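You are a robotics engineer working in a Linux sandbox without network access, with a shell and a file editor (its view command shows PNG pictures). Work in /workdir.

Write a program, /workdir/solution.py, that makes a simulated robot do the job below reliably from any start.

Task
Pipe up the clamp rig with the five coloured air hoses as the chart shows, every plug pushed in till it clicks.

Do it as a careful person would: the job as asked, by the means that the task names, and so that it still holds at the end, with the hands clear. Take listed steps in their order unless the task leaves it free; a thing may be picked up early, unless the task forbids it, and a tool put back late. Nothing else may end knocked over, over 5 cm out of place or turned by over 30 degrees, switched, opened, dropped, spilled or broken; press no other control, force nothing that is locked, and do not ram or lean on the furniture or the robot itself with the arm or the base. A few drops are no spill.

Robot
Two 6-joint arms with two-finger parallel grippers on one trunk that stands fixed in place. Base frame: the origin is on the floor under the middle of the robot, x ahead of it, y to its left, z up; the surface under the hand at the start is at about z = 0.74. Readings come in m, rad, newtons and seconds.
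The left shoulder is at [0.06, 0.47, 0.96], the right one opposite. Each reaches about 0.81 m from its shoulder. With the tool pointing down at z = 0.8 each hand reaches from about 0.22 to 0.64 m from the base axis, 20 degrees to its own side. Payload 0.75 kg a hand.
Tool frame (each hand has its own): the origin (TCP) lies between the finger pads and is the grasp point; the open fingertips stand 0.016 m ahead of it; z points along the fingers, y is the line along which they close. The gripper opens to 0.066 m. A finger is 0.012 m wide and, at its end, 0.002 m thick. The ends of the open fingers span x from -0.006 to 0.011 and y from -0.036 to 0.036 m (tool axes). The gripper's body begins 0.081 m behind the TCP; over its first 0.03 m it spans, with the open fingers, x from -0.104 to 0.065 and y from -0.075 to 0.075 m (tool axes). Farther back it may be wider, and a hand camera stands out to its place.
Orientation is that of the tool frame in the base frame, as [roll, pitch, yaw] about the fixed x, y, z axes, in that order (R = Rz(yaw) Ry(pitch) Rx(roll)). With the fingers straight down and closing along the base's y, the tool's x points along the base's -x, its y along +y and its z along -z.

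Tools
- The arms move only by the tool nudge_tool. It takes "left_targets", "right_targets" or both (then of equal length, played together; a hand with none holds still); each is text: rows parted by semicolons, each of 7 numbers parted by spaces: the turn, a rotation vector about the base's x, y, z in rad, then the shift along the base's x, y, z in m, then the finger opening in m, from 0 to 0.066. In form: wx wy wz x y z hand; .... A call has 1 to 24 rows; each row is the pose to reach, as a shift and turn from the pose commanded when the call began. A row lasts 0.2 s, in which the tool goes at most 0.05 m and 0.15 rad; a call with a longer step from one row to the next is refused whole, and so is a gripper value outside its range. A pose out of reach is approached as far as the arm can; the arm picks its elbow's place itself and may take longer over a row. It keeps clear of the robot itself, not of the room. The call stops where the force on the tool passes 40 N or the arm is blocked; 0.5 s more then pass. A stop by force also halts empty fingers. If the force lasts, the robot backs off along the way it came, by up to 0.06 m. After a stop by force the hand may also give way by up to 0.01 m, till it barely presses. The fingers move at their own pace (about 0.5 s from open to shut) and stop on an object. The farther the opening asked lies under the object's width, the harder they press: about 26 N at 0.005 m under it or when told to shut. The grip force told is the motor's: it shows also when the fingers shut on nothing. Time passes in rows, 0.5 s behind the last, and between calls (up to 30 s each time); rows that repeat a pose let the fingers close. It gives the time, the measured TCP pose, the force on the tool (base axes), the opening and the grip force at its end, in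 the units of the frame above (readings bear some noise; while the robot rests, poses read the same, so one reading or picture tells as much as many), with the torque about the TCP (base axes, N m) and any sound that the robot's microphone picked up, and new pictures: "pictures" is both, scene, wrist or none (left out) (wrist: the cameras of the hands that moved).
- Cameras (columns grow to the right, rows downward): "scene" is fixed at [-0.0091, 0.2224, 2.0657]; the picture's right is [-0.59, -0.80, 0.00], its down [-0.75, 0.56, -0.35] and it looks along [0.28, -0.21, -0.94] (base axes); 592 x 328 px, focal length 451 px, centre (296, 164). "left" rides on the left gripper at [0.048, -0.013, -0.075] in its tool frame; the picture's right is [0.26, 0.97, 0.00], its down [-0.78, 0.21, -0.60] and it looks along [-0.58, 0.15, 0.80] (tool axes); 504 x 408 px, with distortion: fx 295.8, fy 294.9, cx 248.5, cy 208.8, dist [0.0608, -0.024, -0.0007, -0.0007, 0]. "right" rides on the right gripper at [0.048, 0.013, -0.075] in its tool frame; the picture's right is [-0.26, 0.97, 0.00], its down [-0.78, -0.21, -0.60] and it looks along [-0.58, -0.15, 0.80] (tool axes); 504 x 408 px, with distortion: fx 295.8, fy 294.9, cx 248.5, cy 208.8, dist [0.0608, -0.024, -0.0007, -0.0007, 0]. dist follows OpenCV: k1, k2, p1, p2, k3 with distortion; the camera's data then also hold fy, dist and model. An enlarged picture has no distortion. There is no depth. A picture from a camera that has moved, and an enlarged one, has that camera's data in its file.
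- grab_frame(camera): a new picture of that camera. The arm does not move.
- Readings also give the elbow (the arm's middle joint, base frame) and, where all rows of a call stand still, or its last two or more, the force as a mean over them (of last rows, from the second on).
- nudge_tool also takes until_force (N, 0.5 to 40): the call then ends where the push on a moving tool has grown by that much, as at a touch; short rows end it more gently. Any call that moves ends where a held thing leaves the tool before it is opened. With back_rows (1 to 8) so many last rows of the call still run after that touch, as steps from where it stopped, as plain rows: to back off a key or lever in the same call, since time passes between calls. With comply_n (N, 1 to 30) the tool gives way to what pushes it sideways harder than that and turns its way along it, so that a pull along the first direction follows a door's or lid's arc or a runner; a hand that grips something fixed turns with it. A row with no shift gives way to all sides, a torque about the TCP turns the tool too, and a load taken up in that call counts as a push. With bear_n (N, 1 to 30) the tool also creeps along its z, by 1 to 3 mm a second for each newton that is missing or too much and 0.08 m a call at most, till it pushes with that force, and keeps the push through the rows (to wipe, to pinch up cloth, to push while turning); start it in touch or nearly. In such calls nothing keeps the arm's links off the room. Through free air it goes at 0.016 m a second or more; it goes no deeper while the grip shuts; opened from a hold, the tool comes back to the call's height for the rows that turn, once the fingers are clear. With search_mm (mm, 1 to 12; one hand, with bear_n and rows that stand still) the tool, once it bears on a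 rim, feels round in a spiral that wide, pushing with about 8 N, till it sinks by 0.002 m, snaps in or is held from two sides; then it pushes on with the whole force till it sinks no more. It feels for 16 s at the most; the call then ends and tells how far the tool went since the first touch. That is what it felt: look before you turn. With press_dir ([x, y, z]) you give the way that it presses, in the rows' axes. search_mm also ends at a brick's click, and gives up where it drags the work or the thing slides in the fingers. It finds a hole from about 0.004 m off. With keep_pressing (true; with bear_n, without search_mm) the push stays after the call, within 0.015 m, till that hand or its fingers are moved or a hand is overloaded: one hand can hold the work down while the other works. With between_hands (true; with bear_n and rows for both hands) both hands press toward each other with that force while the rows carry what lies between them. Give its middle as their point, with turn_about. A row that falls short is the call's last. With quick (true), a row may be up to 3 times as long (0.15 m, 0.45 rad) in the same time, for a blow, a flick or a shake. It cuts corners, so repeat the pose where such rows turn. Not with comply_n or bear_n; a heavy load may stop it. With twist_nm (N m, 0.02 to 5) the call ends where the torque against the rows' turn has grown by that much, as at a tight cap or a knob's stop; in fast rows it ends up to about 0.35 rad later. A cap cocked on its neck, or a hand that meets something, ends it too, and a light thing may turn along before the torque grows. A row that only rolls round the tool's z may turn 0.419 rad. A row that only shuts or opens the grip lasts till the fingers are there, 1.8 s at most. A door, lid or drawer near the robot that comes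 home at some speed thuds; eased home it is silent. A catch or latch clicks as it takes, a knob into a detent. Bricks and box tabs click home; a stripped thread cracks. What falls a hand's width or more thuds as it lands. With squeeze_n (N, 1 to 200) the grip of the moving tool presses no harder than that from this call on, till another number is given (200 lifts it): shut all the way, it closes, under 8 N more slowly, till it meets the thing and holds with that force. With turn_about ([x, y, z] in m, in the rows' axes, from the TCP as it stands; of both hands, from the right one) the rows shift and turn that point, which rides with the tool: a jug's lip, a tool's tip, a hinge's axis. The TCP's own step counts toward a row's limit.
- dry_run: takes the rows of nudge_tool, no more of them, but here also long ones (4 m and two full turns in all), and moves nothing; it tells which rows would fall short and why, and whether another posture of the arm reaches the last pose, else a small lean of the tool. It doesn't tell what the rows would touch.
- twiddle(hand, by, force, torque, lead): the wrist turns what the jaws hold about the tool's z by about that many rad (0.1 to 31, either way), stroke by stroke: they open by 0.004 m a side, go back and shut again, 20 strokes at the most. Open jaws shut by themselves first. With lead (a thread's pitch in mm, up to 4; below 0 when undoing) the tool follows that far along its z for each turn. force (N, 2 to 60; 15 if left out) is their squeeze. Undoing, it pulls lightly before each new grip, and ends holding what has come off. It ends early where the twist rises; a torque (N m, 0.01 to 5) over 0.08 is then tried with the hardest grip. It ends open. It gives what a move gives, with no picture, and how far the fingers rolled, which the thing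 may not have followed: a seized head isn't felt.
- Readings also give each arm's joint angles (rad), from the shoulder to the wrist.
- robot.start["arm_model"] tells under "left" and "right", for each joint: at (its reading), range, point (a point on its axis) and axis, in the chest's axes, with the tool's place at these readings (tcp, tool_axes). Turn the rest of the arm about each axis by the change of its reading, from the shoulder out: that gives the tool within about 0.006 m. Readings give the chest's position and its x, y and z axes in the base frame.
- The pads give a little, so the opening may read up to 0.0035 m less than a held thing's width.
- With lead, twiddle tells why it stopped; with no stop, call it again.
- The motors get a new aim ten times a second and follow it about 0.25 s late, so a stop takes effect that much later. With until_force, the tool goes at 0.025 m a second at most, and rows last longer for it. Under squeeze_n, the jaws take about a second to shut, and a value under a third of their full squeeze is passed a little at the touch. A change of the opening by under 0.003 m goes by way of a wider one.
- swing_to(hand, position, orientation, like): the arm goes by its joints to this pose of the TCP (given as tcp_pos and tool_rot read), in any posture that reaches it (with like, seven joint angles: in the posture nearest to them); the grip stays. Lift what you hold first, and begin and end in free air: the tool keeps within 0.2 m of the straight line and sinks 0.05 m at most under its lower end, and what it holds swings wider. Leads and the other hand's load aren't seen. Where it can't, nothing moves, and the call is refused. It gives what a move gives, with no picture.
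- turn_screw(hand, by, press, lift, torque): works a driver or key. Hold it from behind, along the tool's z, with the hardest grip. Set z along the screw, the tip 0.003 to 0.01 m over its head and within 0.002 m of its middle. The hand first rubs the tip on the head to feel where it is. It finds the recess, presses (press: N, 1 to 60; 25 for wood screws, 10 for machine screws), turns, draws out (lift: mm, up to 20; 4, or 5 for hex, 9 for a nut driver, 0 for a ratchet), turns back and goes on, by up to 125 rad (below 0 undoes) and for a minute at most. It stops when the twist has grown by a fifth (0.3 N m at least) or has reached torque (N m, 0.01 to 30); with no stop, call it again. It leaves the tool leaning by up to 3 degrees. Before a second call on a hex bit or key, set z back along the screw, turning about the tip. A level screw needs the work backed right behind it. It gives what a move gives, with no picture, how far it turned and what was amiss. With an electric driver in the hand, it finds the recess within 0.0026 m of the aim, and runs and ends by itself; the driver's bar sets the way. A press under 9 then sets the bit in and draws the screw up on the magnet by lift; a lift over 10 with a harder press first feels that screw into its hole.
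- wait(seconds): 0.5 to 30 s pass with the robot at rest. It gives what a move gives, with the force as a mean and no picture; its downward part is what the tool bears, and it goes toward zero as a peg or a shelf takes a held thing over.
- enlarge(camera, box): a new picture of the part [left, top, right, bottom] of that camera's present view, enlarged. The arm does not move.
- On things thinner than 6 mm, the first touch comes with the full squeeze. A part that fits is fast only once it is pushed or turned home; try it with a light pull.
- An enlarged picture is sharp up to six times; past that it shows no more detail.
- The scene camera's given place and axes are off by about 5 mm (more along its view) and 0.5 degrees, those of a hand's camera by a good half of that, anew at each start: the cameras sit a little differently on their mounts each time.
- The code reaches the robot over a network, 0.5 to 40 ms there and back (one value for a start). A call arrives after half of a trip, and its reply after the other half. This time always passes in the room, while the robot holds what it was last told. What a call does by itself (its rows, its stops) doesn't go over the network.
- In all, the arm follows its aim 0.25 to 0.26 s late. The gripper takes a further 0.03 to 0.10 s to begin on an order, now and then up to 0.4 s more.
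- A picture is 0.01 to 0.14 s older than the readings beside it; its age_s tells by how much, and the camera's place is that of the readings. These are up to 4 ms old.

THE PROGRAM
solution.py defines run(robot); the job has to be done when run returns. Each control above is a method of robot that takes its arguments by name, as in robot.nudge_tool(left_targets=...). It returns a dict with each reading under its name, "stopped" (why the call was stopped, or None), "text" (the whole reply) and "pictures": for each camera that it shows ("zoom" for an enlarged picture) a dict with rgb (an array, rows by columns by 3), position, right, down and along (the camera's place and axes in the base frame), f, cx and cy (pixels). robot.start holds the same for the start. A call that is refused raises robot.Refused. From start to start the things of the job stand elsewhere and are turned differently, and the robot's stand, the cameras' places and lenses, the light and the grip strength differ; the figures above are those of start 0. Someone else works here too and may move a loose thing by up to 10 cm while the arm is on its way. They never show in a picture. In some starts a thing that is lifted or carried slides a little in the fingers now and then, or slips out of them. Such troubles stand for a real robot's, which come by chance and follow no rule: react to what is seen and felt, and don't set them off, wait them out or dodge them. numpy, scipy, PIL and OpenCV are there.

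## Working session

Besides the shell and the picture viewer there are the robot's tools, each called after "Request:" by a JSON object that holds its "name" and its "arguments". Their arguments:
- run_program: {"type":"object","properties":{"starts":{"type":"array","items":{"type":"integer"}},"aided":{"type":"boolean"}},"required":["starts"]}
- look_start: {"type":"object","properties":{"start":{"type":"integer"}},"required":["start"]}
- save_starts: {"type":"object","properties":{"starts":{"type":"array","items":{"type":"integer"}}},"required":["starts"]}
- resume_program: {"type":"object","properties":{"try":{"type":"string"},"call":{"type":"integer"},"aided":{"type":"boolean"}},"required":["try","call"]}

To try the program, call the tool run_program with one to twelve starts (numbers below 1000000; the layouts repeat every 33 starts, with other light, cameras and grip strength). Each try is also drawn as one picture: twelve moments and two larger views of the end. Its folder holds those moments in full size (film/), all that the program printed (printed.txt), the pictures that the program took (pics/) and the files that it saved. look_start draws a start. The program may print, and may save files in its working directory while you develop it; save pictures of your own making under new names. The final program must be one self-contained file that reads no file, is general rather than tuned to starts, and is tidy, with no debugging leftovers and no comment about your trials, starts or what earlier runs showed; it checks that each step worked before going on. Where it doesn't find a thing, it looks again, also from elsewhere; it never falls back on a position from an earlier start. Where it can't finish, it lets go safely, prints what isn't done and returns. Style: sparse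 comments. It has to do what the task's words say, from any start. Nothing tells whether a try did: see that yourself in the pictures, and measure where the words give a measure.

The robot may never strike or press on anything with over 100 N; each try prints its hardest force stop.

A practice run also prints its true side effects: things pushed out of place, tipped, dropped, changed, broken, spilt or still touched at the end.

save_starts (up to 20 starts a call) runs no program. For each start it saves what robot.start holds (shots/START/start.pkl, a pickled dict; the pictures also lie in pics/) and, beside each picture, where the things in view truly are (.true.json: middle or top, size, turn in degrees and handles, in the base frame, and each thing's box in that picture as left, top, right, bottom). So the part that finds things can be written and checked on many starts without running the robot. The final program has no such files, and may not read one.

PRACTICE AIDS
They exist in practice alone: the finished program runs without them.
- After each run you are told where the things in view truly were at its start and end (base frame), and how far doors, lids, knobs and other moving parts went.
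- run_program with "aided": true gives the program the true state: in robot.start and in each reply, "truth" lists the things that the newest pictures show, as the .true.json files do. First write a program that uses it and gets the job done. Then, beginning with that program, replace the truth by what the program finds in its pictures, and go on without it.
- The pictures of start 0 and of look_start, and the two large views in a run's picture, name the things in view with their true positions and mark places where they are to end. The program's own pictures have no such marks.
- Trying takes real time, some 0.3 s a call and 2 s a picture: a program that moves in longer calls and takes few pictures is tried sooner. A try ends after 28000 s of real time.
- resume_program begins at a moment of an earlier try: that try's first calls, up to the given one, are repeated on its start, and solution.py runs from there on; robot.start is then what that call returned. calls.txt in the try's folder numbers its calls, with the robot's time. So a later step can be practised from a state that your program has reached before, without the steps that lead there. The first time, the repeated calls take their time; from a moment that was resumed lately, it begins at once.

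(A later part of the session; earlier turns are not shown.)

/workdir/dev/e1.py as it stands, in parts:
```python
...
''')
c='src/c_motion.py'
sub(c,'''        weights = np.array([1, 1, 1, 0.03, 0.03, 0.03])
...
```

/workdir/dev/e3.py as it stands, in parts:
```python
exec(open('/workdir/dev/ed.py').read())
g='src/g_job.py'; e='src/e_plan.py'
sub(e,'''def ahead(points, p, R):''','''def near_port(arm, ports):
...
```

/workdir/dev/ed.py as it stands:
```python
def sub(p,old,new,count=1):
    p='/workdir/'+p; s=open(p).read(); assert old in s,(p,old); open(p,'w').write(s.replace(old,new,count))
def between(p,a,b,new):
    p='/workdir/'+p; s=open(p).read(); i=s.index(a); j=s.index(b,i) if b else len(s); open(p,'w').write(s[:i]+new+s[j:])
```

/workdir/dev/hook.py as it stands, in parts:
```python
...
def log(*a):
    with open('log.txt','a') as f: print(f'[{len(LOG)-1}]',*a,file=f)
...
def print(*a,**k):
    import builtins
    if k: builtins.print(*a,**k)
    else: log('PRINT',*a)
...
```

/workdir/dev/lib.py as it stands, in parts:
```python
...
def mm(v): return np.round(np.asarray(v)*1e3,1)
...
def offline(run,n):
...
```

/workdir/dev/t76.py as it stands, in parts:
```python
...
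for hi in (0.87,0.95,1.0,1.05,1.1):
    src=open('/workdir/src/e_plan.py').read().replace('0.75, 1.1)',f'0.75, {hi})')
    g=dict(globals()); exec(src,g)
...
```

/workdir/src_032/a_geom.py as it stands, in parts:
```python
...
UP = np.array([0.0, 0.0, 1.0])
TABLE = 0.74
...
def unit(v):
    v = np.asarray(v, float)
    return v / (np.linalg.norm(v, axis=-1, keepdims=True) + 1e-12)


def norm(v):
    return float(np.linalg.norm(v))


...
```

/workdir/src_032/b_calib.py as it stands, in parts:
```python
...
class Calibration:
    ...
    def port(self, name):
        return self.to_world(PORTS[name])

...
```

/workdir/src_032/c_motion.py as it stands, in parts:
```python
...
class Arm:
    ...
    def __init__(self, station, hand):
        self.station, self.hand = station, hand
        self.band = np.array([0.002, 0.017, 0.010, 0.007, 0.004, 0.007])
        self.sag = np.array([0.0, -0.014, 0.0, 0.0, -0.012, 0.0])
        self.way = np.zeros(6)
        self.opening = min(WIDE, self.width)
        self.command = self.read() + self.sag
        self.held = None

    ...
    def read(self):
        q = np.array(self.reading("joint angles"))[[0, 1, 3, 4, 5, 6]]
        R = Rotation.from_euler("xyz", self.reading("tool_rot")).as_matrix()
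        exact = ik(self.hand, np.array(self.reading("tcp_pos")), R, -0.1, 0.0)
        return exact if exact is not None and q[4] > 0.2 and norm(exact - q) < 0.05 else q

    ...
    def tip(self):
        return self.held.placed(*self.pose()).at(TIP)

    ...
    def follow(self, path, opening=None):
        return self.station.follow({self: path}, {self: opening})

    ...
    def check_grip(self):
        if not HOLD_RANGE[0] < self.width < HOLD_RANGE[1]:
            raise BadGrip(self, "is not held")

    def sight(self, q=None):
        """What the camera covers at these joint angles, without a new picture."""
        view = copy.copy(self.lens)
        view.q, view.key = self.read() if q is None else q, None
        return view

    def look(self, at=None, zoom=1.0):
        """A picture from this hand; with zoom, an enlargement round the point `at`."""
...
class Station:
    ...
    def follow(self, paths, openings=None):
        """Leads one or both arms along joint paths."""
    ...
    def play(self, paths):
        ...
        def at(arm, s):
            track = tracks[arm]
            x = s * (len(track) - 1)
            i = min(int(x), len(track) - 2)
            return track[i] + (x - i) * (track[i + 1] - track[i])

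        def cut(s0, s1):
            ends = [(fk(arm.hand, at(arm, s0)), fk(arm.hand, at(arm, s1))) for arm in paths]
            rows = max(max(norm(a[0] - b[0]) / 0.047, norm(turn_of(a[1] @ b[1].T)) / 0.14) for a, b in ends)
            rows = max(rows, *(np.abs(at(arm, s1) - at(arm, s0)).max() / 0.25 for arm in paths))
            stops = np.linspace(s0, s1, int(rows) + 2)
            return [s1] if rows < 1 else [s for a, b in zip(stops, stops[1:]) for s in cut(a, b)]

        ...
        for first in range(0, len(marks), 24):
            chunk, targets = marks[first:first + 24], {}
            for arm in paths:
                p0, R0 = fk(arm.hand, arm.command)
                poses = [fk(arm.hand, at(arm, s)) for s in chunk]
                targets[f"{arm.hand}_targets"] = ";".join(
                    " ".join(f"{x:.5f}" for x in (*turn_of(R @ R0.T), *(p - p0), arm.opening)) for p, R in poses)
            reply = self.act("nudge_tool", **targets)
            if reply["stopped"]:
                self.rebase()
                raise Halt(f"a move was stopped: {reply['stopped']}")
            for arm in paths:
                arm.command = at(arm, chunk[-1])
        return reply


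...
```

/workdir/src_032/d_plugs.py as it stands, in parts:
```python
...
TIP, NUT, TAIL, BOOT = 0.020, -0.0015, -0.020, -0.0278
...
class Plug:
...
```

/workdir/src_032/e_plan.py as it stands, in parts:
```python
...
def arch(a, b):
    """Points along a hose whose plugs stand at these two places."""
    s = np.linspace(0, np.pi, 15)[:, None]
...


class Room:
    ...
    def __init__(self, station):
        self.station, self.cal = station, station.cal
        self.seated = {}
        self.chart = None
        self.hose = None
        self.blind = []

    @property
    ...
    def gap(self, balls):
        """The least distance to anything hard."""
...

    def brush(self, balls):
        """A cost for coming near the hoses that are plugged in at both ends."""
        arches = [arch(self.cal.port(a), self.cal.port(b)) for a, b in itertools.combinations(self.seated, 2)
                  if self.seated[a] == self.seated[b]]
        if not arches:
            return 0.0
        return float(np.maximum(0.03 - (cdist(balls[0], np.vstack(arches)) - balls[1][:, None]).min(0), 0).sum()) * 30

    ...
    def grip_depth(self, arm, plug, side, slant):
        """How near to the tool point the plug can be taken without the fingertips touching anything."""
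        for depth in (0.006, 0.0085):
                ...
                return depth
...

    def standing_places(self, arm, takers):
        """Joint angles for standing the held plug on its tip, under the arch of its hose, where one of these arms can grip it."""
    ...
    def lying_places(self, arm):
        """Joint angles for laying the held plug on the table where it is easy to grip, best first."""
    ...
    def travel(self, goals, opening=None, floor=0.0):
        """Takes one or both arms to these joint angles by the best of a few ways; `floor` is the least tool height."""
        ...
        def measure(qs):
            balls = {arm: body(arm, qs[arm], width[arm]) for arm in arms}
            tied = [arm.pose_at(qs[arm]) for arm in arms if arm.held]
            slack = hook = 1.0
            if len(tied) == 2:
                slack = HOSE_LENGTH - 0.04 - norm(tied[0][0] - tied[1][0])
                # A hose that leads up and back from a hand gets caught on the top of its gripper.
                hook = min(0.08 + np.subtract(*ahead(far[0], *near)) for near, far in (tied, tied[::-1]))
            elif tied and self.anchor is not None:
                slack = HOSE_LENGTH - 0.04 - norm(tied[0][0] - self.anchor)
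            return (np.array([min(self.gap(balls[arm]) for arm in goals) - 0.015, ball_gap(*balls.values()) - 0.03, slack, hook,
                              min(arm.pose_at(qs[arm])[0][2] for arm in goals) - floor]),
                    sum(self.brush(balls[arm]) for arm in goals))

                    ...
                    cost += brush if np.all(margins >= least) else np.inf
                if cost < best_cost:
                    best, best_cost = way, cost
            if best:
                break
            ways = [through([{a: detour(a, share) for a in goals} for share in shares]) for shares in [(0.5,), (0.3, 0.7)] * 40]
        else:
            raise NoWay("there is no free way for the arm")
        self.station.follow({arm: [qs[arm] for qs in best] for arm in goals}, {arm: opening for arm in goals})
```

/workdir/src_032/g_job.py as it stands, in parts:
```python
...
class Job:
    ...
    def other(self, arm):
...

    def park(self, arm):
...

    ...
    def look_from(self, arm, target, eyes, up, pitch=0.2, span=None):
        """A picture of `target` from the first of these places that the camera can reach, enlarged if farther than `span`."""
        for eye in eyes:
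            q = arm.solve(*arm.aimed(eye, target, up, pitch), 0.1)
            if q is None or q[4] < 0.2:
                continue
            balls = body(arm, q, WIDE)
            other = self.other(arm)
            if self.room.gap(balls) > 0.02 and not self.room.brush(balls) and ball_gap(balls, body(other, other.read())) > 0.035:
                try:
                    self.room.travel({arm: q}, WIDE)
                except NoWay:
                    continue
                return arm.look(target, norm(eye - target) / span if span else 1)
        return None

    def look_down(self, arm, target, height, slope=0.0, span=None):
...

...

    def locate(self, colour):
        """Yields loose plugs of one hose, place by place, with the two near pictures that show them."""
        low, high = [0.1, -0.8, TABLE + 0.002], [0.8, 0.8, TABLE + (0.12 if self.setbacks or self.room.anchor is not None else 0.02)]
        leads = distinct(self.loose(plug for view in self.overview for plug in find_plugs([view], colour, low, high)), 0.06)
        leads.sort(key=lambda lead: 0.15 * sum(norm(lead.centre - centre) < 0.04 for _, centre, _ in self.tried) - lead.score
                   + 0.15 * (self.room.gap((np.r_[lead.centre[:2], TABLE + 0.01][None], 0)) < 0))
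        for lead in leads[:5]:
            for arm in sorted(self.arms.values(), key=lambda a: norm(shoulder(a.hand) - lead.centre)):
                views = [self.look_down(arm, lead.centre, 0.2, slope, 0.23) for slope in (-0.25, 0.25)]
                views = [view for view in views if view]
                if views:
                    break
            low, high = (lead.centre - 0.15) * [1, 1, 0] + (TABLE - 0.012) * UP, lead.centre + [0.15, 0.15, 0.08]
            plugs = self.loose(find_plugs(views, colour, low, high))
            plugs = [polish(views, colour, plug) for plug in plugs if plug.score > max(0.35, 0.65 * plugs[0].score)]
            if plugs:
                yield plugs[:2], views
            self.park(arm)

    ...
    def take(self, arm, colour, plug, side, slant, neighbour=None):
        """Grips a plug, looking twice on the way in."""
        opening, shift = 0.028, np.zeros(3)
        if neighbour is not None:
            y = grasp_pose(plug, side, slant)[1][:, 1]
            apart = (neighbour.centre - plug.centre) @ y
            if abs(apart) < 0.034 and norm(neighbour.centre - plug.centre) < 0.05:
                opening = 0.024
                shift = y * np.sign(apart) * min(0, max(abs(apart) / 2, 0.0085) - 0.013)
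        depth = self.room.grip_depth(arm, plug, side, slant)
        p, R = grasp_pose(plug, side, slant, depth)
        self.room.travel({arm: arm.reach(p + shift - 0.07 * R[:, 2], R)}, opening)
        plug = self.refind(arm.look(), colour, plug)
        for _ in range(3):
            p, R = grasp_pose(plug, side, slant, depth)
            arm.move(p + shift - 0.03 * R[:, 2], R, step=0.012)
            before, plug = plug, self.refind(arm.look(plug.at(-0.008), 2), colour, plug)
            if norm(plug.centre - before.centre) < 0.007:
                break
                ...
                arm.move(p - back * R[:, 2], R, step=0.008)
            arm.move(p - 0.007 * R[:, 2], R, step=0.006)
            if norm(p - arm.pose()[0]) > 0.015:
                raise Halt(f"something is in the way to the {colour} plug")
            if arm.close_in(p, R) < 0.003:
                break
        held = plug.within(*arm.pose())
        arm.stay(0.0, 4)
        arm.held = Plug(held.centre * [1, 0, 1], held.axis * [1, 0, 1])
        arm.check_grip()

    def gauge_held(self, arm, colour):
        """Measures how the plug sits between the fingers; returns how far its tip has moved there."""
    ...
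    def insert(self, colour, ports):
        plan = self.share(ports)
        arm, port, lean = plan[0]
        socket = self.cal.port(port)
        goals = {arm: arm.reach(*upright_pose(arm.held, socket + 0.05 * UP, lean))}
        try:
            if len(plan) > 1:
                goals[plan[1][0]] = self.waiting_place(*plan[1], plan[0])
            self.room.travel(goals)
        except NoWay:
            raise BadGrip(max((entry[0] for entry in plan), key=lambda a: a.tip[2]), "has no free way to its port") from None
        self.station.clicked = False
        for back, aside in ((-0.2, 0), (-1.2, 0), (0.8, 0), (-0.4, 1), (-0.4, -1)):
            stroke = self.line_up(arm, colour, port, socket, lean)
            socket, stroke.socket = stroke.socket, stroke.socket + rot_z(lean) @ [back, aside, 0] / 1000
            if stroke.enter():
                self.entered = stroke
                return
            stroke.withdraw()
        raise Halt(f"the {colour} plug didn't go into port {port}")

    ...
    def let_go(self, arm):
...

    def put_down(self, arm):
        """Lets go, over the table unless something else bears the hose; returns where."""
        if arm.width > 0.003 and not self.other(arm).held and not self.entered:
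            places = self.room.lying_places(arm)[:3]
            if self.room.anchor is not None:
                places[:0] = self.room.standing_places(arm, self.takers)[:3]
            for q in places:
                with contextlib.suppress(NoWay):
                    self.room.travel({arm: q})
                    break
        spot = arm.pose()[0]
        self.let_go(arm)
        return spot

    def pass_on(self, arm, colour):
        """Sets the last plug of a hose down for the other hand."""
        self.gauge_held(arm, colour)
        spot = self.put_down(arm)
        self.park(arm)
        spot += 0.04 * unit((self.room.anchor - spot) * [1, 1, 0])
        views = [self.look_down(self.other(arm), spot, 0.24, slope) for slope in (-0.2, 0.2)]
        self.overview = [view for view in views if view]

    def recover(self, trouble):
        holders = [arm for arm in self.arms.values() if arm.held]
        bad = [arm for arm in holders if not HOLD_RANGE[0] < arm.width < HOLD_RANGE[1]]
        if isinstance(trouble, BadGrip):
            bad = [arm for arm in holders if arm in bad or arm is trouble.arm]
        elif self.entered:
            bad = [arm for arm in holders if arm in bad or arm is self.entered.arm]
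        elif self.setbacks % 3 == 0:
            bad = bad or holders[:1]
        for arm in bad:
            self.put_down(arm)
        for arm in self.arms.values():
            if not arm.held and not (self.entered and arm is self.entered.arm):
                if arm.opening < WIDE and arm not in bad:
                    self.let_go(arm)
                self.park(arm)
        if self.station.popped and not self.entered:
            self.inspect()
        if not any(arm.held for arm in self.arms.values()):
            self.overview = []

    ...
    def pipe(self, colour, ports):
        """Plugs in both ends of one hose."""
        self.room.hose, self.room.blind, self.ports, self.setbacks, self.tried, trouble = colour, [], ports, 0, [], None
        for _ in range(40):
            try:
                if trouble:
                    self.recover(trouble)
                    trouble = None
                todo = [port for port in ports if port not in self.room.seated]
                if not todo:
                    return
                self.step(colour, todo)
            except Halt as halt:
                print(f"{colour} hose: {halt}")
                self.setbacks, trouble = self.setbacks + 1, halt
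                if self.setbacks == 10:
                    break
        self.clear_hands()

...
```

```bash
cd /workdir && cat src/d_plugs.py
```

```text
# ---------------------------------------------------------------- finding plugs

PAINT = {"red": (198, 70, 65), "blue": (60, 113, 218), "yellow": (222, 184, 56), "green": (65, 155, 90),
         "white": (238, 232, 225)}
HAND_SHADOW = np.array([1.5, 0, 0])

# A plug along its axis, from its middle toward the tip (m), and its radii.
TIP, NUT, TAIL, BOOT = 0.020, -0.0015, -0.020, -0.0278
TIP_R, STEM_R, BODY_R, BOOT_R, HOSE_R = 0.0025, 0.00365, 0.0073, 0.00465, 0.003


class Plug:
    def __init__(self, centre, axis, score=0.0):
        self.centre, self.axis, self.score = np.asarray(centre, float), unit(axis), score

    @property
    def slant(self):
        """For a plug in the tool's frame: its angle to the fingers."""
        return np.arctan2(self.axis[0], self.axis[2])

    def at(self, along):
        return self.centre + along * self.axis

    def placed(self, p, R):
        """From the frame with this pose to the room's."""
        return Plug(p + R @ self.centre, R @ self.axis, self.score)

    def within(self, p, R):
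        return Plug((self.centre - p) @ R, self.axis @ R, self.score)


def tone(rgb):
    """Log brightness and two numbers for the hue, scaled so that 1 is a plain difference."""
    rgb = np.asarray(rgb, np.float32)
    top = rgb.max(-1) + 12
    r, g, b = np.moveaxis(rgb, -1, 0)
    return np.stack([np.log(top) / 0.3, (r - (g + b) / 2) / top / 0.16, 0.866 * (g - b) / top / 0.16], -1)


def paint(tones, colour):
    """How well these tones fit a hose colour, 0 to 1."""
    hue = tone(PAINT[colour])[1:]
    if colour == "white":
        return np.exp(-((tones[..., 1:] - hue) ** 2).sum(-1) / 1.2) * np.clip((tones[..., 0] - 13.6) / 1.5, 0, 1)
    along = tones[..., 1:] @ hue / (hue @ hue)
    across = tones[..., 1:] @ [-hue[1], hue[0]] / (hue @ hue) / np.maximum(along, 0.1)
    return np.clip(along * 1.6 - 0.25, 0, 1) * np.exp(-(across / 0.24) ** 2)


def tones_of(view):
    if view.tones is None:
        view.tones = tone(cv2.GaussianBlur(view.rgb, (0, 0), 0.6))
    return view.tones


def facing(centres, axes, eye):
    """For each plug: its axis, its side, its front toward the eye, and the axis as the eye sees it."""
    sight = unit(eye - centres)
    side = unit(np.cross(axes, sight))
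    return np.stack([axes, side, np.cross(side, axes), np.cross(sight, side)], -2)


def patches():
    def row(along, across, radius=0.0):
        return [(t, a, np.sqrt(max(radius ** 2 - a * a, 0)), 0) for t in along for a in across]

    groups = {"body": row((-0.005, -0.011, -0.017), (-0.004, 0, 0.004), BODY_R),
              "beside": row((-0.006, -0.016), (-0.0105, 0.0105)), "beside boot": row((-0.025,), (-0.008, 0.008)),
              "boot": row((-0.024,), (-0.002, 0.002), 0.0035), "nut": row((0.003,), (-0.005, 0, 0.005), BODY_R),
              "hose": row((-0.033,), (0,)), "stem": row((0.014,), (-0.0018, 0.0018))}
    ends = np.cumsum([len(g) for g in groups.values()])
    return np.concatenate(list(groups.values())), {k: slice(e - len(g), e) for (k, g), e in zip(groups.items(), ends)}


def outline():
    """Stretches of a plug's outline: points, outward normals, weights, and what lies inside."""
    k = np.linspace(0, 1, 5)[:, None]
    stretches = []
    for t0, r0, t1, r1, weight, kind in ((-0.004, BODY_R, -0.010, BODY_R, 1.0, "body"), (-0.012, BODY_R, -0.018, BODY_R, 1.0, "body"),
                                         (-0.022, 0.00425, -0.0265, 0.00355, 0.6, "boot"), (0.011, STEM_R, 0.016, STEM_R, 0.7, "steel")):
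        for s in (-1, 1):
            stretches.append(((1 - k) * [t0, s * r0, 0, 0] + k * [t1, s * r1, 0, 0], 0 * k + [0, s, 0, 0], weight, kind))
    for t, r, a0, a1, way, kind in ((NUT, BODY_R, 0.6, 1.4, 1, "paint"), (NUT, BODY_R, 1.74, 2.54, 1, "paint"),
                                    (TAIL, BOOT_R, 0.9, 2.24, -1, "paint"), (BOOT, HOSE_R, 0.9, 2.24, 1, "paint"),
                                    (TIP, TIP_R, 0.9, 2.24, 1, "steel")):
        a = a0 + k * (a1 - a0)
        stretches.append((np.c_[0 * k + t, r * np.cos(a), r * np.sin(a), 0 * k], 0 * k + [0, 0, 0, way], 0.8 if t == TIP else 1.0, kind))
    return [np.array(x) for x in zip(*stretches)]


PATCHES, PATCH = patches()
EDGES, EDGE_NORMALS, EDGE_WEIGHTS, EDGE_KINDS = outline()
TAIL_EDGE, TIP_EDGE = 10, 12


def contrast(inner, outer, colour):
    """How strongly each stretch of the outline stands out in the way it should."""
    step = (inner - outer) / (np.maximum(inner, outer).max(-1, keepdims=True) + 25)
    hue = unit(np.ones(3) if colour == "white" else PAINT[colour] - np.mean(PAINT[colour]))
    painted, plain = step @ hue * (1.0 if colour == "white" else 1.7), np.linalg.norm(step, axis=-1)
    body = plain if colour == "white" else painted
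    return np.select([EDGE_KINDS == "paint", EDGE_KINDS == "body", EDGE_KINDS == "boot"], [painted, body, -1.7 * step.mean(-1)], plain)


def edge_points(view, centres, axes):
    basis = facing(centres, axes, view.eye)[:, None]
    points = centres[:, None, None] + EDGES @ basis
    ahead = ((view.eye - centres) * axes).sum(-1)[:, None, None]
    points[:, TAIL_EDGE] += (ahead > TAIL) * (BODY_R - BOOT_R) * basis[:, :, 2]
    points[:, TIP_EDGE] -= (ahead > TIP) * 2 * EDGES[TIP_EDGE, :, 2:3] * basis[:, :, 2]
    return points, EDGE_NORMALS @ basis


def patch_score(view, colour, centres, axes):
    """How much the areas where these plugs would lie look like a plug, about 0 to 1."""
    pixels = view.project(centres[:, None] + PATCHES @ facing(centres, axes, view.eye))
    tones = sample(tones_of(view), pixels)
    mean = {name: tones[:, at].mean(1) for name, at in PATCH.items()}
    body, boot = mean["body"], mean["boot"]
    alike = np.exp(-0.5 * (((tones - body[:, None]) * [0.8, 1, 1]) ** 2).sum(-1))
    part = {name: alike[:, at].mean(1) for name, at in PATCH.items()}
    if colour == "white":
        # It may be as grey as what is behind it, so it is told by the shades that follow each other along it.
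        shape = (1 - 0.15 * part["beside"]) * np.clip(0.4 + 0.3 * (mean["beside boot"] - boot)[:, 0], 0.5, 1)
        for name, shade, weight in (("hose", 0, 0.6), ("boot", 3.8, 0.95), ("nut", 1.8, 0.7), ("stem", 2.4, 0.6)):
            off = (mean[name] - body + [shade, 0, 0]) / [1.2, 0.7, 0.7]
            shape *= 1 - weight + weight * np.exp(-0.5 * (off ** 2).sum(1))
    else:
        black = np.clip((15.2 - boot[:, 0]) / 1.5, 0, 1) * np.linalg.norm((body - boot)[:, 1:], axis=1)
        dark = np.clip(np.maximum(body[:, 0] - boot[:, 0], black) / 2.5, 0, 1)
        shape = ((0.3 + 0.7 * dark) * (1 - 0.4 * part["beside"] - 0.2 * part["beside boot"]) * (1 - 0.6 * part["nut"])
                 * (0.7 + 0.3 * part["hose"]))
    return paint(body, colour) * part["body"] * shape * view.inside(pixels[:, PATCH["body"]]).all(1)


def edge_score(view, colour, centres, axes, spread):
    points, normals = edge_points(view, centres, axes)
    spread = max(spread, 0.9 * np.median(view.depth(centres)) / view.f[0])
    inner, outer = (view.sample(points + way * spread * normals).mean(2) for way in (-1, 1))
    return np.tanh(np.maximum(contrast(inner, outer, colour), 0) ** 0.7 * 1.5) @ EDGE_WEIGHTS / EDGE_WEIGHTS.sum()


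def plug_score(views, colour, centres, axes, spread=None):
    scores = np.array([patch_score(v, colour, centres, axes) for v in views])
    if spread:
        scores = np.sqrt(scores) * np.array([edge_score(v, colour, centres, axes, spread) for v in views])
    return scores.mean(0)


def improve(views, colour, plug, shift=0.003, swing=0.2, rounds=12, count=220):
    """The best-looking pose near this one, by a narrowing random search."""
    rng = np.random.default_rng(0)
    across = frame(plug.axis, plug.axis[[1, 2, 0]] + [0.3, -0.2, 0.1])[:, :2].T
    middle = plug.at(-0.011)
    mean, cov = np.zeros(5), np.diag(np.array([shift] * 3 + [swing] * 2) ** 2)
    for k in range(rounds):
        x = np.vstack([mean, rng.multivariate_normal(mean, cov, count)])
        axes = unit(plug.axis + x[:, 3:] @ across)
        centres = middle + x[:, :3] + 0.011 * axes
        score = plug_score(views, colour, centres, axes, max(0.0005, 0.0018 * 0.8 ** k))
        best = x[np.argsort(-score)[:count // 8]]
        cov = 0.3 * cov + 0.7 * (best - mean).T @ (best - mean) / len(best)
        mean = best.mean(0)
    i = score.argmax()
    return Plug(centres[i], axes[i], score[i])


def polish(views, colour, plug, prior=None):
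    """Least-squares fit of the outline to the nearest edges; `prior` gives further residuals for a plug."""
    for reach in (0.0012, 0.0007):
        sights = []
        for view in views:
            points, normals = (x[0] for x in edge_points(view, plug.centre[None], plug.axis[None]))
            pixel = view.depth(plug.centre) / view.f[0]
            if pixel <= 0:
                continue
            step = max(0.0001, pixel / 2)
            offsets = np.arange(-int(max(reach / step, 4)) - 2, int(max(reach / step, 4)) + 3) * step
            profile = view.sample(points + offsets[:, None, None, None] * normals).mean(2)
            level = profile.max(-1, keepdims=True)
            slope = contrast(profile[:-4], profile[4:], colour)
            slope *= (np.maximum(level[:-4], level[4:])[..., 0] + 25) / (level.mean(0)[:, 0] + 25)
            weighted = slope * np.exp(-0.5 * (offsets[2:-2, None] / offsets[-3]) ** 2)
            for j, i in enumerate(weighted.argmax(0)):
                if 0 < i < len(slope) - 1 and slope[i, j] > 0.03 and view.inside(view.project(points[j])).all():
                    found = offsets[i + 2] + step * peak_offset(slope[i - 1:i + 2, j])
                    at = view.project(points[j] + found * normals[j])
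                    way = unit(view.project(points[j] + (found + pixel) * normals[j]) - at)
                    sigma = (0.3 + 0.00006 / pixel) * (1 + 0.08 / slope[i, j]) / EDGE_WEIGHTS[j]
                    sights.append((view, j, at, way / sigma, pixel))
        start, across = plug, frame(plug.axis, plug.axis[[1, 2, 0]] + [0.3, -0.2, 0.1])[:, :2].T

        def moved(x):
            return Plug(start.centre + x[:3], start.axis + x[3:5] @ across, start.score)

        def residuals(x):
            p, out = moved(x), [x[:3] / 0.004, x[3:5] / 0.15, x[5:] / 0.0002]
            for view, swell in zip(views, x[5:]):
                points, normals = (e[0] for e in edge_points(view, p.centre[None], p.axis[None]))
                points[:4] += swell * normals[:4]
                pixels = view.project(points)
                out.append([((pixels[j] - at) * way).sum(1).mean() for v, j, at, way, _ in sights if v is view])
            return np.concatenate(out + ([prior(p)] if prior else []))

        plug = moved(least_squares(residuals, np.zeros(5 + len(views)), loss="cauchy", f_scale=1.5,
                                   x_scale=[0.001] * 3 + [0.03] * 2 + [0.0002] * len(views), max_nfev=15).x)
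    return plug


def find_held(view, colour, held):
    """The plug between the pads, in the tool's frame. It is sought near their middle plane, round where it was last."""
    p, R = view.pose()[2:]
    start = np.r_[held.at(-0.011) * [1, 0, 1], held.slant]

    def poses(x):
        axes = np.c_[np.sin(x[:, 3]), 0 * x[:, 3], np.cos(x[:, 3])] @ R.T
        return p + x[:, :3] @ R.T + 0.011 * axes, axes

    def rate(x, spread):
        centres, axes = poses(x)
        tones = sample(tones_of(view), view.project(centres[:, None] + PATCHES[PATCH["body"]] @ facing(centres, axes, view.eye)))
        score = edge_score(view, colour, centres, axes, spread) * np.sqrt(paint(tones + HAND_SHADOW, colour).mean(1))
        return score - 0.02 * np.linalg.norm((x - start) / [0.01, 0.0012, 0.01, 0.4], axis=1)

    steps = np.array([0.002, 0.0007, 0.002, 0.12])
    x = start + np.mgrid[-7:8, 0:1, -6:7, -6:7].reshape(4, -1).T * steps
    for k in range(6):
        score = rate(x, max(0.0004, 0.0015 * 0.7 ** k))
        best = x[np.argsort(-score)[:60 if k < 2 else 16]]
        x = best[:, None] + np.mgrid[-1:2, -1:2, -1:2, -1:2].reshape(4, -1).T * steps * 0.75 ** k * [0.5, 1, 1, 0.5]
        x = np.unique(x.reshape(-1, 4).round(6), axis=0)
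    centres, axes = poses(best[:1])
    plug = Plug(centres[0], axes[0], score.max())
    return polish([view], colour, plug, lambda a: [(a.at(-0.011) - p) @ R[:, 1] / 0.001, a.axis @ R[:, 1] / 0.02]).within(p, R)


def anchors(view, colour, depth, count=10):
    """Pixels that may be the middle of a plug's body or of its boot, each with that place along the plug."""
    tones, scale = tones_of(view), view.f[0] / depth
    painted = paint(tones, colour).astype(np.float32)

    def blob(image, radius):
        return cv2.GaussianBlur(image, (0, 0), radius * scale) - cv2.GaussianBlur(image, (0, 0), 2.2 * radius * scale)

    near = cv2.GaussianBlur(painted, (0, 0), 0.008 * scale)
    bodies = blob(painted * tones[..., 0] if colour == "white" else painted, 0.0048)
    for response, along in ((bodies, -0.011), (np.minimum(-blob(tones[..., 0], 0.0025), 1.5) * near, -0.024)):
        size = int(0.012 * scale) | 1
        v, u = np.nonzero((response == cv2.dilate(response, np.ones((size, size)))) & (response > 0.03))
        for i in np.argsort(-response[v, u])[:count * (4 if colour == "white" else 1)]:
            yield np.array([u[i], v[i]], float), along


def find_plugs(views, colour, low, high, toward=None, keep=4):
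    """The plugs of this colour in the box from `low` to `high`, the clearest first; `toward` is about where they point."""
    low, high = np.asarray(low, float), np.asarray(high, float)

    def allowed(axes):
        return 1 if toward is None else axes @ toward > 0.5

    leads = []
    angles = np.linspace(0, 2 * np.pi, 30, endpoint=False)
    for view in views:
        depth = np.clip(view.depth((low + high) / 2), 0.09, 0.4)
        for pixel, along in anchors(view, colour, depth):
            ray = view.rays([pixel])[0]
            points = view.eye + np.arange(0.06, 0.6, 0.003)[:, None] * ray
            points = points[np.all((points > low) & (points < high), axis=1)]
            if not len(points):
                continue
            x, y, _ = frame(ray, view.pose()[1][:, 0]).T
            flat = np.cos(angles)[:, None] * x + np.sin(angles)[:, None] * y
            tries = np.array([(p, unit(f + t * ray), f) for p in points[np.linspace(0, len(points) - 1, 3).astype(int)]
                              for f in flat for t in (-0.7, 0.0, 0.7)])
            score = patch_score(view, colour, tries[:, 0] - along * tries[:, 1], tries[:, 1]) * allowed(tries[:, 1])
            leads.append((score.max(), points, tries[score.argmax(), 2], ray, along))
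    rough = []
    for _, points, flat, ray, along in sorted(leads, key=lambda lead: -lead[0])[:8 * keep]:
        axes = np.tile([unit(flat + t * ray) for t in np.tan(np.linspace(-1.0, 1.0, 9))], (len(points), 1))
        centres = np.repeat(points, 9, axis=0) - along * axes
        score = plug_score(views, colour, centres, axes, 0.002) * allowed(axes)
        rough.append(Plug(centres[score.argmax()], axes[score.argmax()], score.max()))
    plugs = distinct([improve(views, colour, plug) for plug in distinct(rough, 0.007)[:keep]])
    return [plug for plug in plugs if plug.score > 0.15]


def distinct(plugs, gap=0.012):
    kept = []
    for plug in sorted(plugs, key=lambda p: -p.score):
        if all(norm(plug.at(-0.011) - other.at(-0.011)) > gap for other in kept):
            kept.append(plug)
    return kept


def trace_hose(views, colour, plug, count=11, step=0.015):
    """Points along the hose that leaves a plug, as two pictures show it."""
    bends = np.mgrid[-3:4, -3:4].reshape(2, -1).T * 0.13
    paths, ways, scores = plug.at(BOOT)[None, None], -plug.axis[None], np.zeros(1)
    for _ in range(count):
        across = unit(np.cross(ways, views[0].eye - plug.centre))
        ways = unit(ways[:, None] + bends @ np.stack([across, np.cross(ways, across)], 1)).reshape(-1, 3)
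        paths = np.repeat(paths, len(bends), axis=0)
        scores = (scores[:, None] - 1.5 * (bends ** 2).sum(1)).ravel()
        points = paths[:, -1] + np.array([0.33, 0.67, 1])[:, None, None] * step * ways
        for view in views:
            aside = 2.2 * HOSE_R * unit(np.cross(ways, points - view.eye))
            middle, left, right = (sample(tones_of(view), view.project(points + k * aside)) for k in (0, -1, 1))
            ridge = np.sqrt(np.maximum(((middle - left) * (middle - right)).sum(-1), 0))
            scores += (np.tanh(3 * ridge) * (0.3 + 0.7 * paint(middle, colour))).mean(0)
        best = np.argsort(-scores)[:60]
        paths, ways, scores = np.concatenate([paths[best], points[-1, best, None]], 1), ways[best], scores[best]
    return paths[0]
```

```bash
cd /workdir && cat > dev/e13.py <<'E'
exec(open('/workdir/dev/ed.py').read())
P,J,M='src/e_plan.py','src/g_job.py','src/c_motion.py'
sub(P,"""        self.hose = None
""","""        self.hose = None
        self.free_end = None
""")
between(P,"    def brush(self, balls):","        if not arches:",'''    def brush(self, balls, loose=False):
        """A cost for coming near the hoses that are plugged in at both ends; with `loose`, also near one with a free end."""
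        arches = [arch(self.cal.port(a), self.cal.port(b)) for a, b in itertools.combinations(self.seated, 2)
                  if self.seated[a] == self.seated[b]]
        if loose and self.anchor is not None and self.free_end is not None:
            arches.append(arch(self.anchor - 0.04 * UP, self.free_end))
''')
sub(P,"sum(self.brush(balls[arm]) for arm in goals))","sum(self.brush(balls[arm], not tied) for arm in goals))")
sub(P,"""        self.station.follow({arm: [qs[arm] for qs in best] for arm in goals}, {arm: opening for arm in goals})
""","""        self.station.follow({arm: [qs[arm] for qs in best] for arm in goals}, {arm: opening for arm in goals})
        for arm in goals:
            arm.pace = 1.0
""")
sub(M,"""        self.way = np.zeros(6)
""","""        self.way = np.zeros(6)
        self.pace = 1.0
""")
sub(M,"""            rows = max(rows, *(np.abs(at(arm, s1) - at(arm, s0)).max() / 0.25 for arm in paths))
""","""            rows = max(rows, *(np.abs(at(arm, s1) - at(arm, s0)).max() / 0.25 for arm in paths)) / min(arm.pace for arm in paths)
""")
sub(M,"""            if reply["stopped"]:
""","""            if reply["stopped"]:
                for arm in paths:
                    arm.pace = 0.2 if "force" in reply["stopped"] else arm.pace
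""")
sub(J,"not self.room.brush(balls) and","not self.room.brush(balls, True) and")
sub(J,"""        leads.sort(key=lambda lead: 0.15 * sum(norm(lead.centre - centre) < 0.04 for _, centre, _ in self.tried) - lead.score
                   + 0.15 * (self.room.gap((np.r_[lead.centre[:2], TABLE + 0.01][None], 0)) < 0))
        for lead in leads[:5]:
""","""        for lead in sorted(leads, key=self.doubt)[:5]:
""")
sub(J,"""    def locate(self, colour):
""","""    def doubt(self, lead):
        \"\"\"How little a plug seen from afar is worth a near look.\"\"\"
        tries = sum(norm(lead.centre - centre) < 0.04 for _, centre, _ in self.tried)
        on_rig = self.room.gap((np.r_[lead.centre[:2], TABLE + 0.01][None], 0)) < 0
        expected = self.room.free_end is not None and norm(lead.centre - self.room.free_end) < 0.06
        return 0.15 * (tries + on_rig - 2 * expected) - lead.score

    def locate(self, colour):
""")
sub(J,"""        depth = self.room.grip_depth(arm, plug, side, slant)
""","""        depth, self.room.free_end = self.room.grip_depth(arm, plug, side, slant), plug.centre
""")
sub(J,"((-0.2, 0), (-1.2, 0), (0.8, 0), (-0.4, 1), (-0.4, -1))","((-0.2, 0), (-1.2, 0), (0.8, 0), (-0.4, 1), (-0.4, -1), (-2.2, 0), (1.8, 0))")
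between(J,"    def put_down(self, arm):","    def recover(",'''    def put_down(self, arm):
        """Lets go, over the table unless something else bears the hose."""
        anchor = self.room.anchor
        if arm.width > 0.003 and not self.other(arm).held and not self.entered:
            places = self.room.lying_places(arm)[:3]
            if anchor is not None:
                places[:0] = self.room.standing_places(arm, self.takers)[:3]
            for q in places:
                with contextlib.suppress(NoWay):
                    self.room.travel({arm: q})
                    break
        if anchor is not None:
            # The hose draws its plug a little toward the rig.
            self.room.free_end = arm.tip + 0.04 * unit((anchor - arm.tip) * [1, 1, 0]) + TIP * UP
        self.let_go(arm)

    def pass_on(self, arm, colour):
        """Sets the last plug of a hose down for the other hand."""
        self.gauge_held(arm, colour)
        self.put_down(arm)
        self.park(arm)
        views = [self.look_down(self.other(arm), self.room.free_end, 0.24, slope, 0.26) for slope in (-0.2, 0.2)]
        self.overview = [view for view in views if view]

''')
sub(J,"""        self.room.hose, self.room.blind, self.ports, self.setbacks, self.tried, trouble = colour, [], ports, 0, [], None
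""","""        self.room.hose, self.room.free_end, self.room.blind = colour, None, []
        self.ports, self.setbacks, self.tried, trouble = ports, 0, [], None
""")
E
python3 dev/e13.py && grep -n "free_end" src/*.py | cut -c1-170
```

```text
src/e_plan.py:101:        self.free_end = None
src/e_plan.py:126:        if loose and self.anchor is not None and self.free_end is not None:
src/e_plan.py:127:            arches.append(arch(self.anchor - 0.04 * UP, self.free_end))
src/g_job.py:176:        expected = self.room.free_end is not None and norm(lead.centre - self.room.free_end) < 0.06
src/g_job.py:217:        depth, self.room.free_end = self.room.grip_depth(arm, plug, side, slant), plug.centre
src/g_job.py:512:            self.room.free_end = arm.tip + 0.04 * unit((anchor - arm.tip) * [1, 1, 0]) + TIP * UP
src/g_job.py:520:        views = [self.look_down(self.other(arm), self.room.free_end, 0.24, slope, 0.26) for slope in (-0.2, 0.2)]
src/g_job.py:559:        self.room.hose, self.room.free_end, self.room.blind = colour, None, []
```

```bash
cd /workdir && cat > dev/e14.py <<'E'
exec(open('/workdir/dev/ed.py').read())
P,J,M='src/e_plan.py','src/g_job.py','src/c_motion.py'
sub(M,"""                    arm.pace = 0.2 if "force" in reply["stopped"] else arm.pace
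""","""                    arm.pace = 0.25
""")
sub(J,"""            self.room.free_end = arm.tip + 0.04 * unit((anchor - arm.tip) * [1, 1, 0]) + TIP * UP
""","""            self.room.free_end = np.r_[arm.tip[:2] + 0.04 * unit((anchor - arm.tip)[:2]), TABLE + 0.025]
""")
sub(J,"""        arm.held = Plug(held.centre * [1, 0, 1], held.axis * [1, 0, 1])
        arm.check_grip()
""","""        arm.held, self.room.free_end = Plug(held.centre * [1, 0, 1], held.axis * [1, 0, 1]), None
        arm.check_grip()
""")
E
python3 dev/e14.py && cat > dev/t79.py <<'E'
exec(open('/workdir/dev/lib.py').read())
import re
# would the looks and grasps after a pass-on still be possible with the free end's arch?
for d in sorted(glob.glob('/workdir/runs/032_*')):
    name=os.path.basename(d); txt=open(d+'/log.txt').read()
    m=re.search(r"== \('pass_on'.*?standing \d+ \[(.*?)\].*?\[(\d+)\] == \('fetch'",txt,re.S)
    if not m: print(name,'none'); continue
    job=offline(name,int(m[2])); job.room.hose='white'; job.ports=['4','D']; tip=np.array(m[1].split(),float)/1e3; a=job.room.anchor
    job.room.free_end=np.r_[tip[:2]+.04*unit((a-tip)[:2]),TABLE+.025]
    arm=job.arms['right']; out=[]
    def tr(goals,*x,**k): out.append(mm(arm.sight(goals[arm]).eye-job.room.free_end).round())
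    job.room.travel=tr; arm.look=lambda *x: True
    for h in (0.24,0.2):
        for s in (-.22,.22): job.look_down(arm,job.room.free_end,h,s,0.26)
    print(name,mm(job.room.free_end).round(),*out)
E
python3 dev/t79.py
```

```text
032_start60 [ 285. -128.  765.] [ -25. -130.  239.] [-34.  48. 240.] [ -22. -108.  199.] [-95. -60. 198.]
032_start62 none
032_start66 [ 374. -126.  765.] [ -40. -122.  242.] [-70.   3. 241.] [ -33. -102.  202.] [-99. -42. 202.]
032_start70 [ 330. -135.  765.] [ -33. -125.  235.] [-69.  -5. 235.] [ -27. -104.  195.] [-94. -50. 195.]
032_start74 [ 367. -143.  765.] [ -45. -125.  243.] [-73.   2. 243.] [ -38. -104.  203.] [-103.  -43.  203.]
032_start76 [ 381. -144.  765.] [ -50. -126.  243.] [-75.   1. 244.] [ -42. -106.  203.] [-106.  -43.  203.]
032_start77 [ 412. -143.  765.] [ -54. -116.  240.] [-73.  10. 238.] [-45. -96. 200.] [-105.  -32.  199.]
032_start90 [ 284. -128.  765.] [ -21. -128.  240.] [-30.  50. 240.] [ -18. -107.  200.] [-91. -58. 200.]
032_start92 [ 331. -134.  765.] [ -36. -128.  243.] [-73.  -4. 243.] [ -30. -106.  203.] [-100.  -50.  203.]
032_start97 [ 415. -141.  765.] [ -54. -120.  239.] [-73.   6. 238.] [ -46. -100.  199.] [-105.  -36.  198.]
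```

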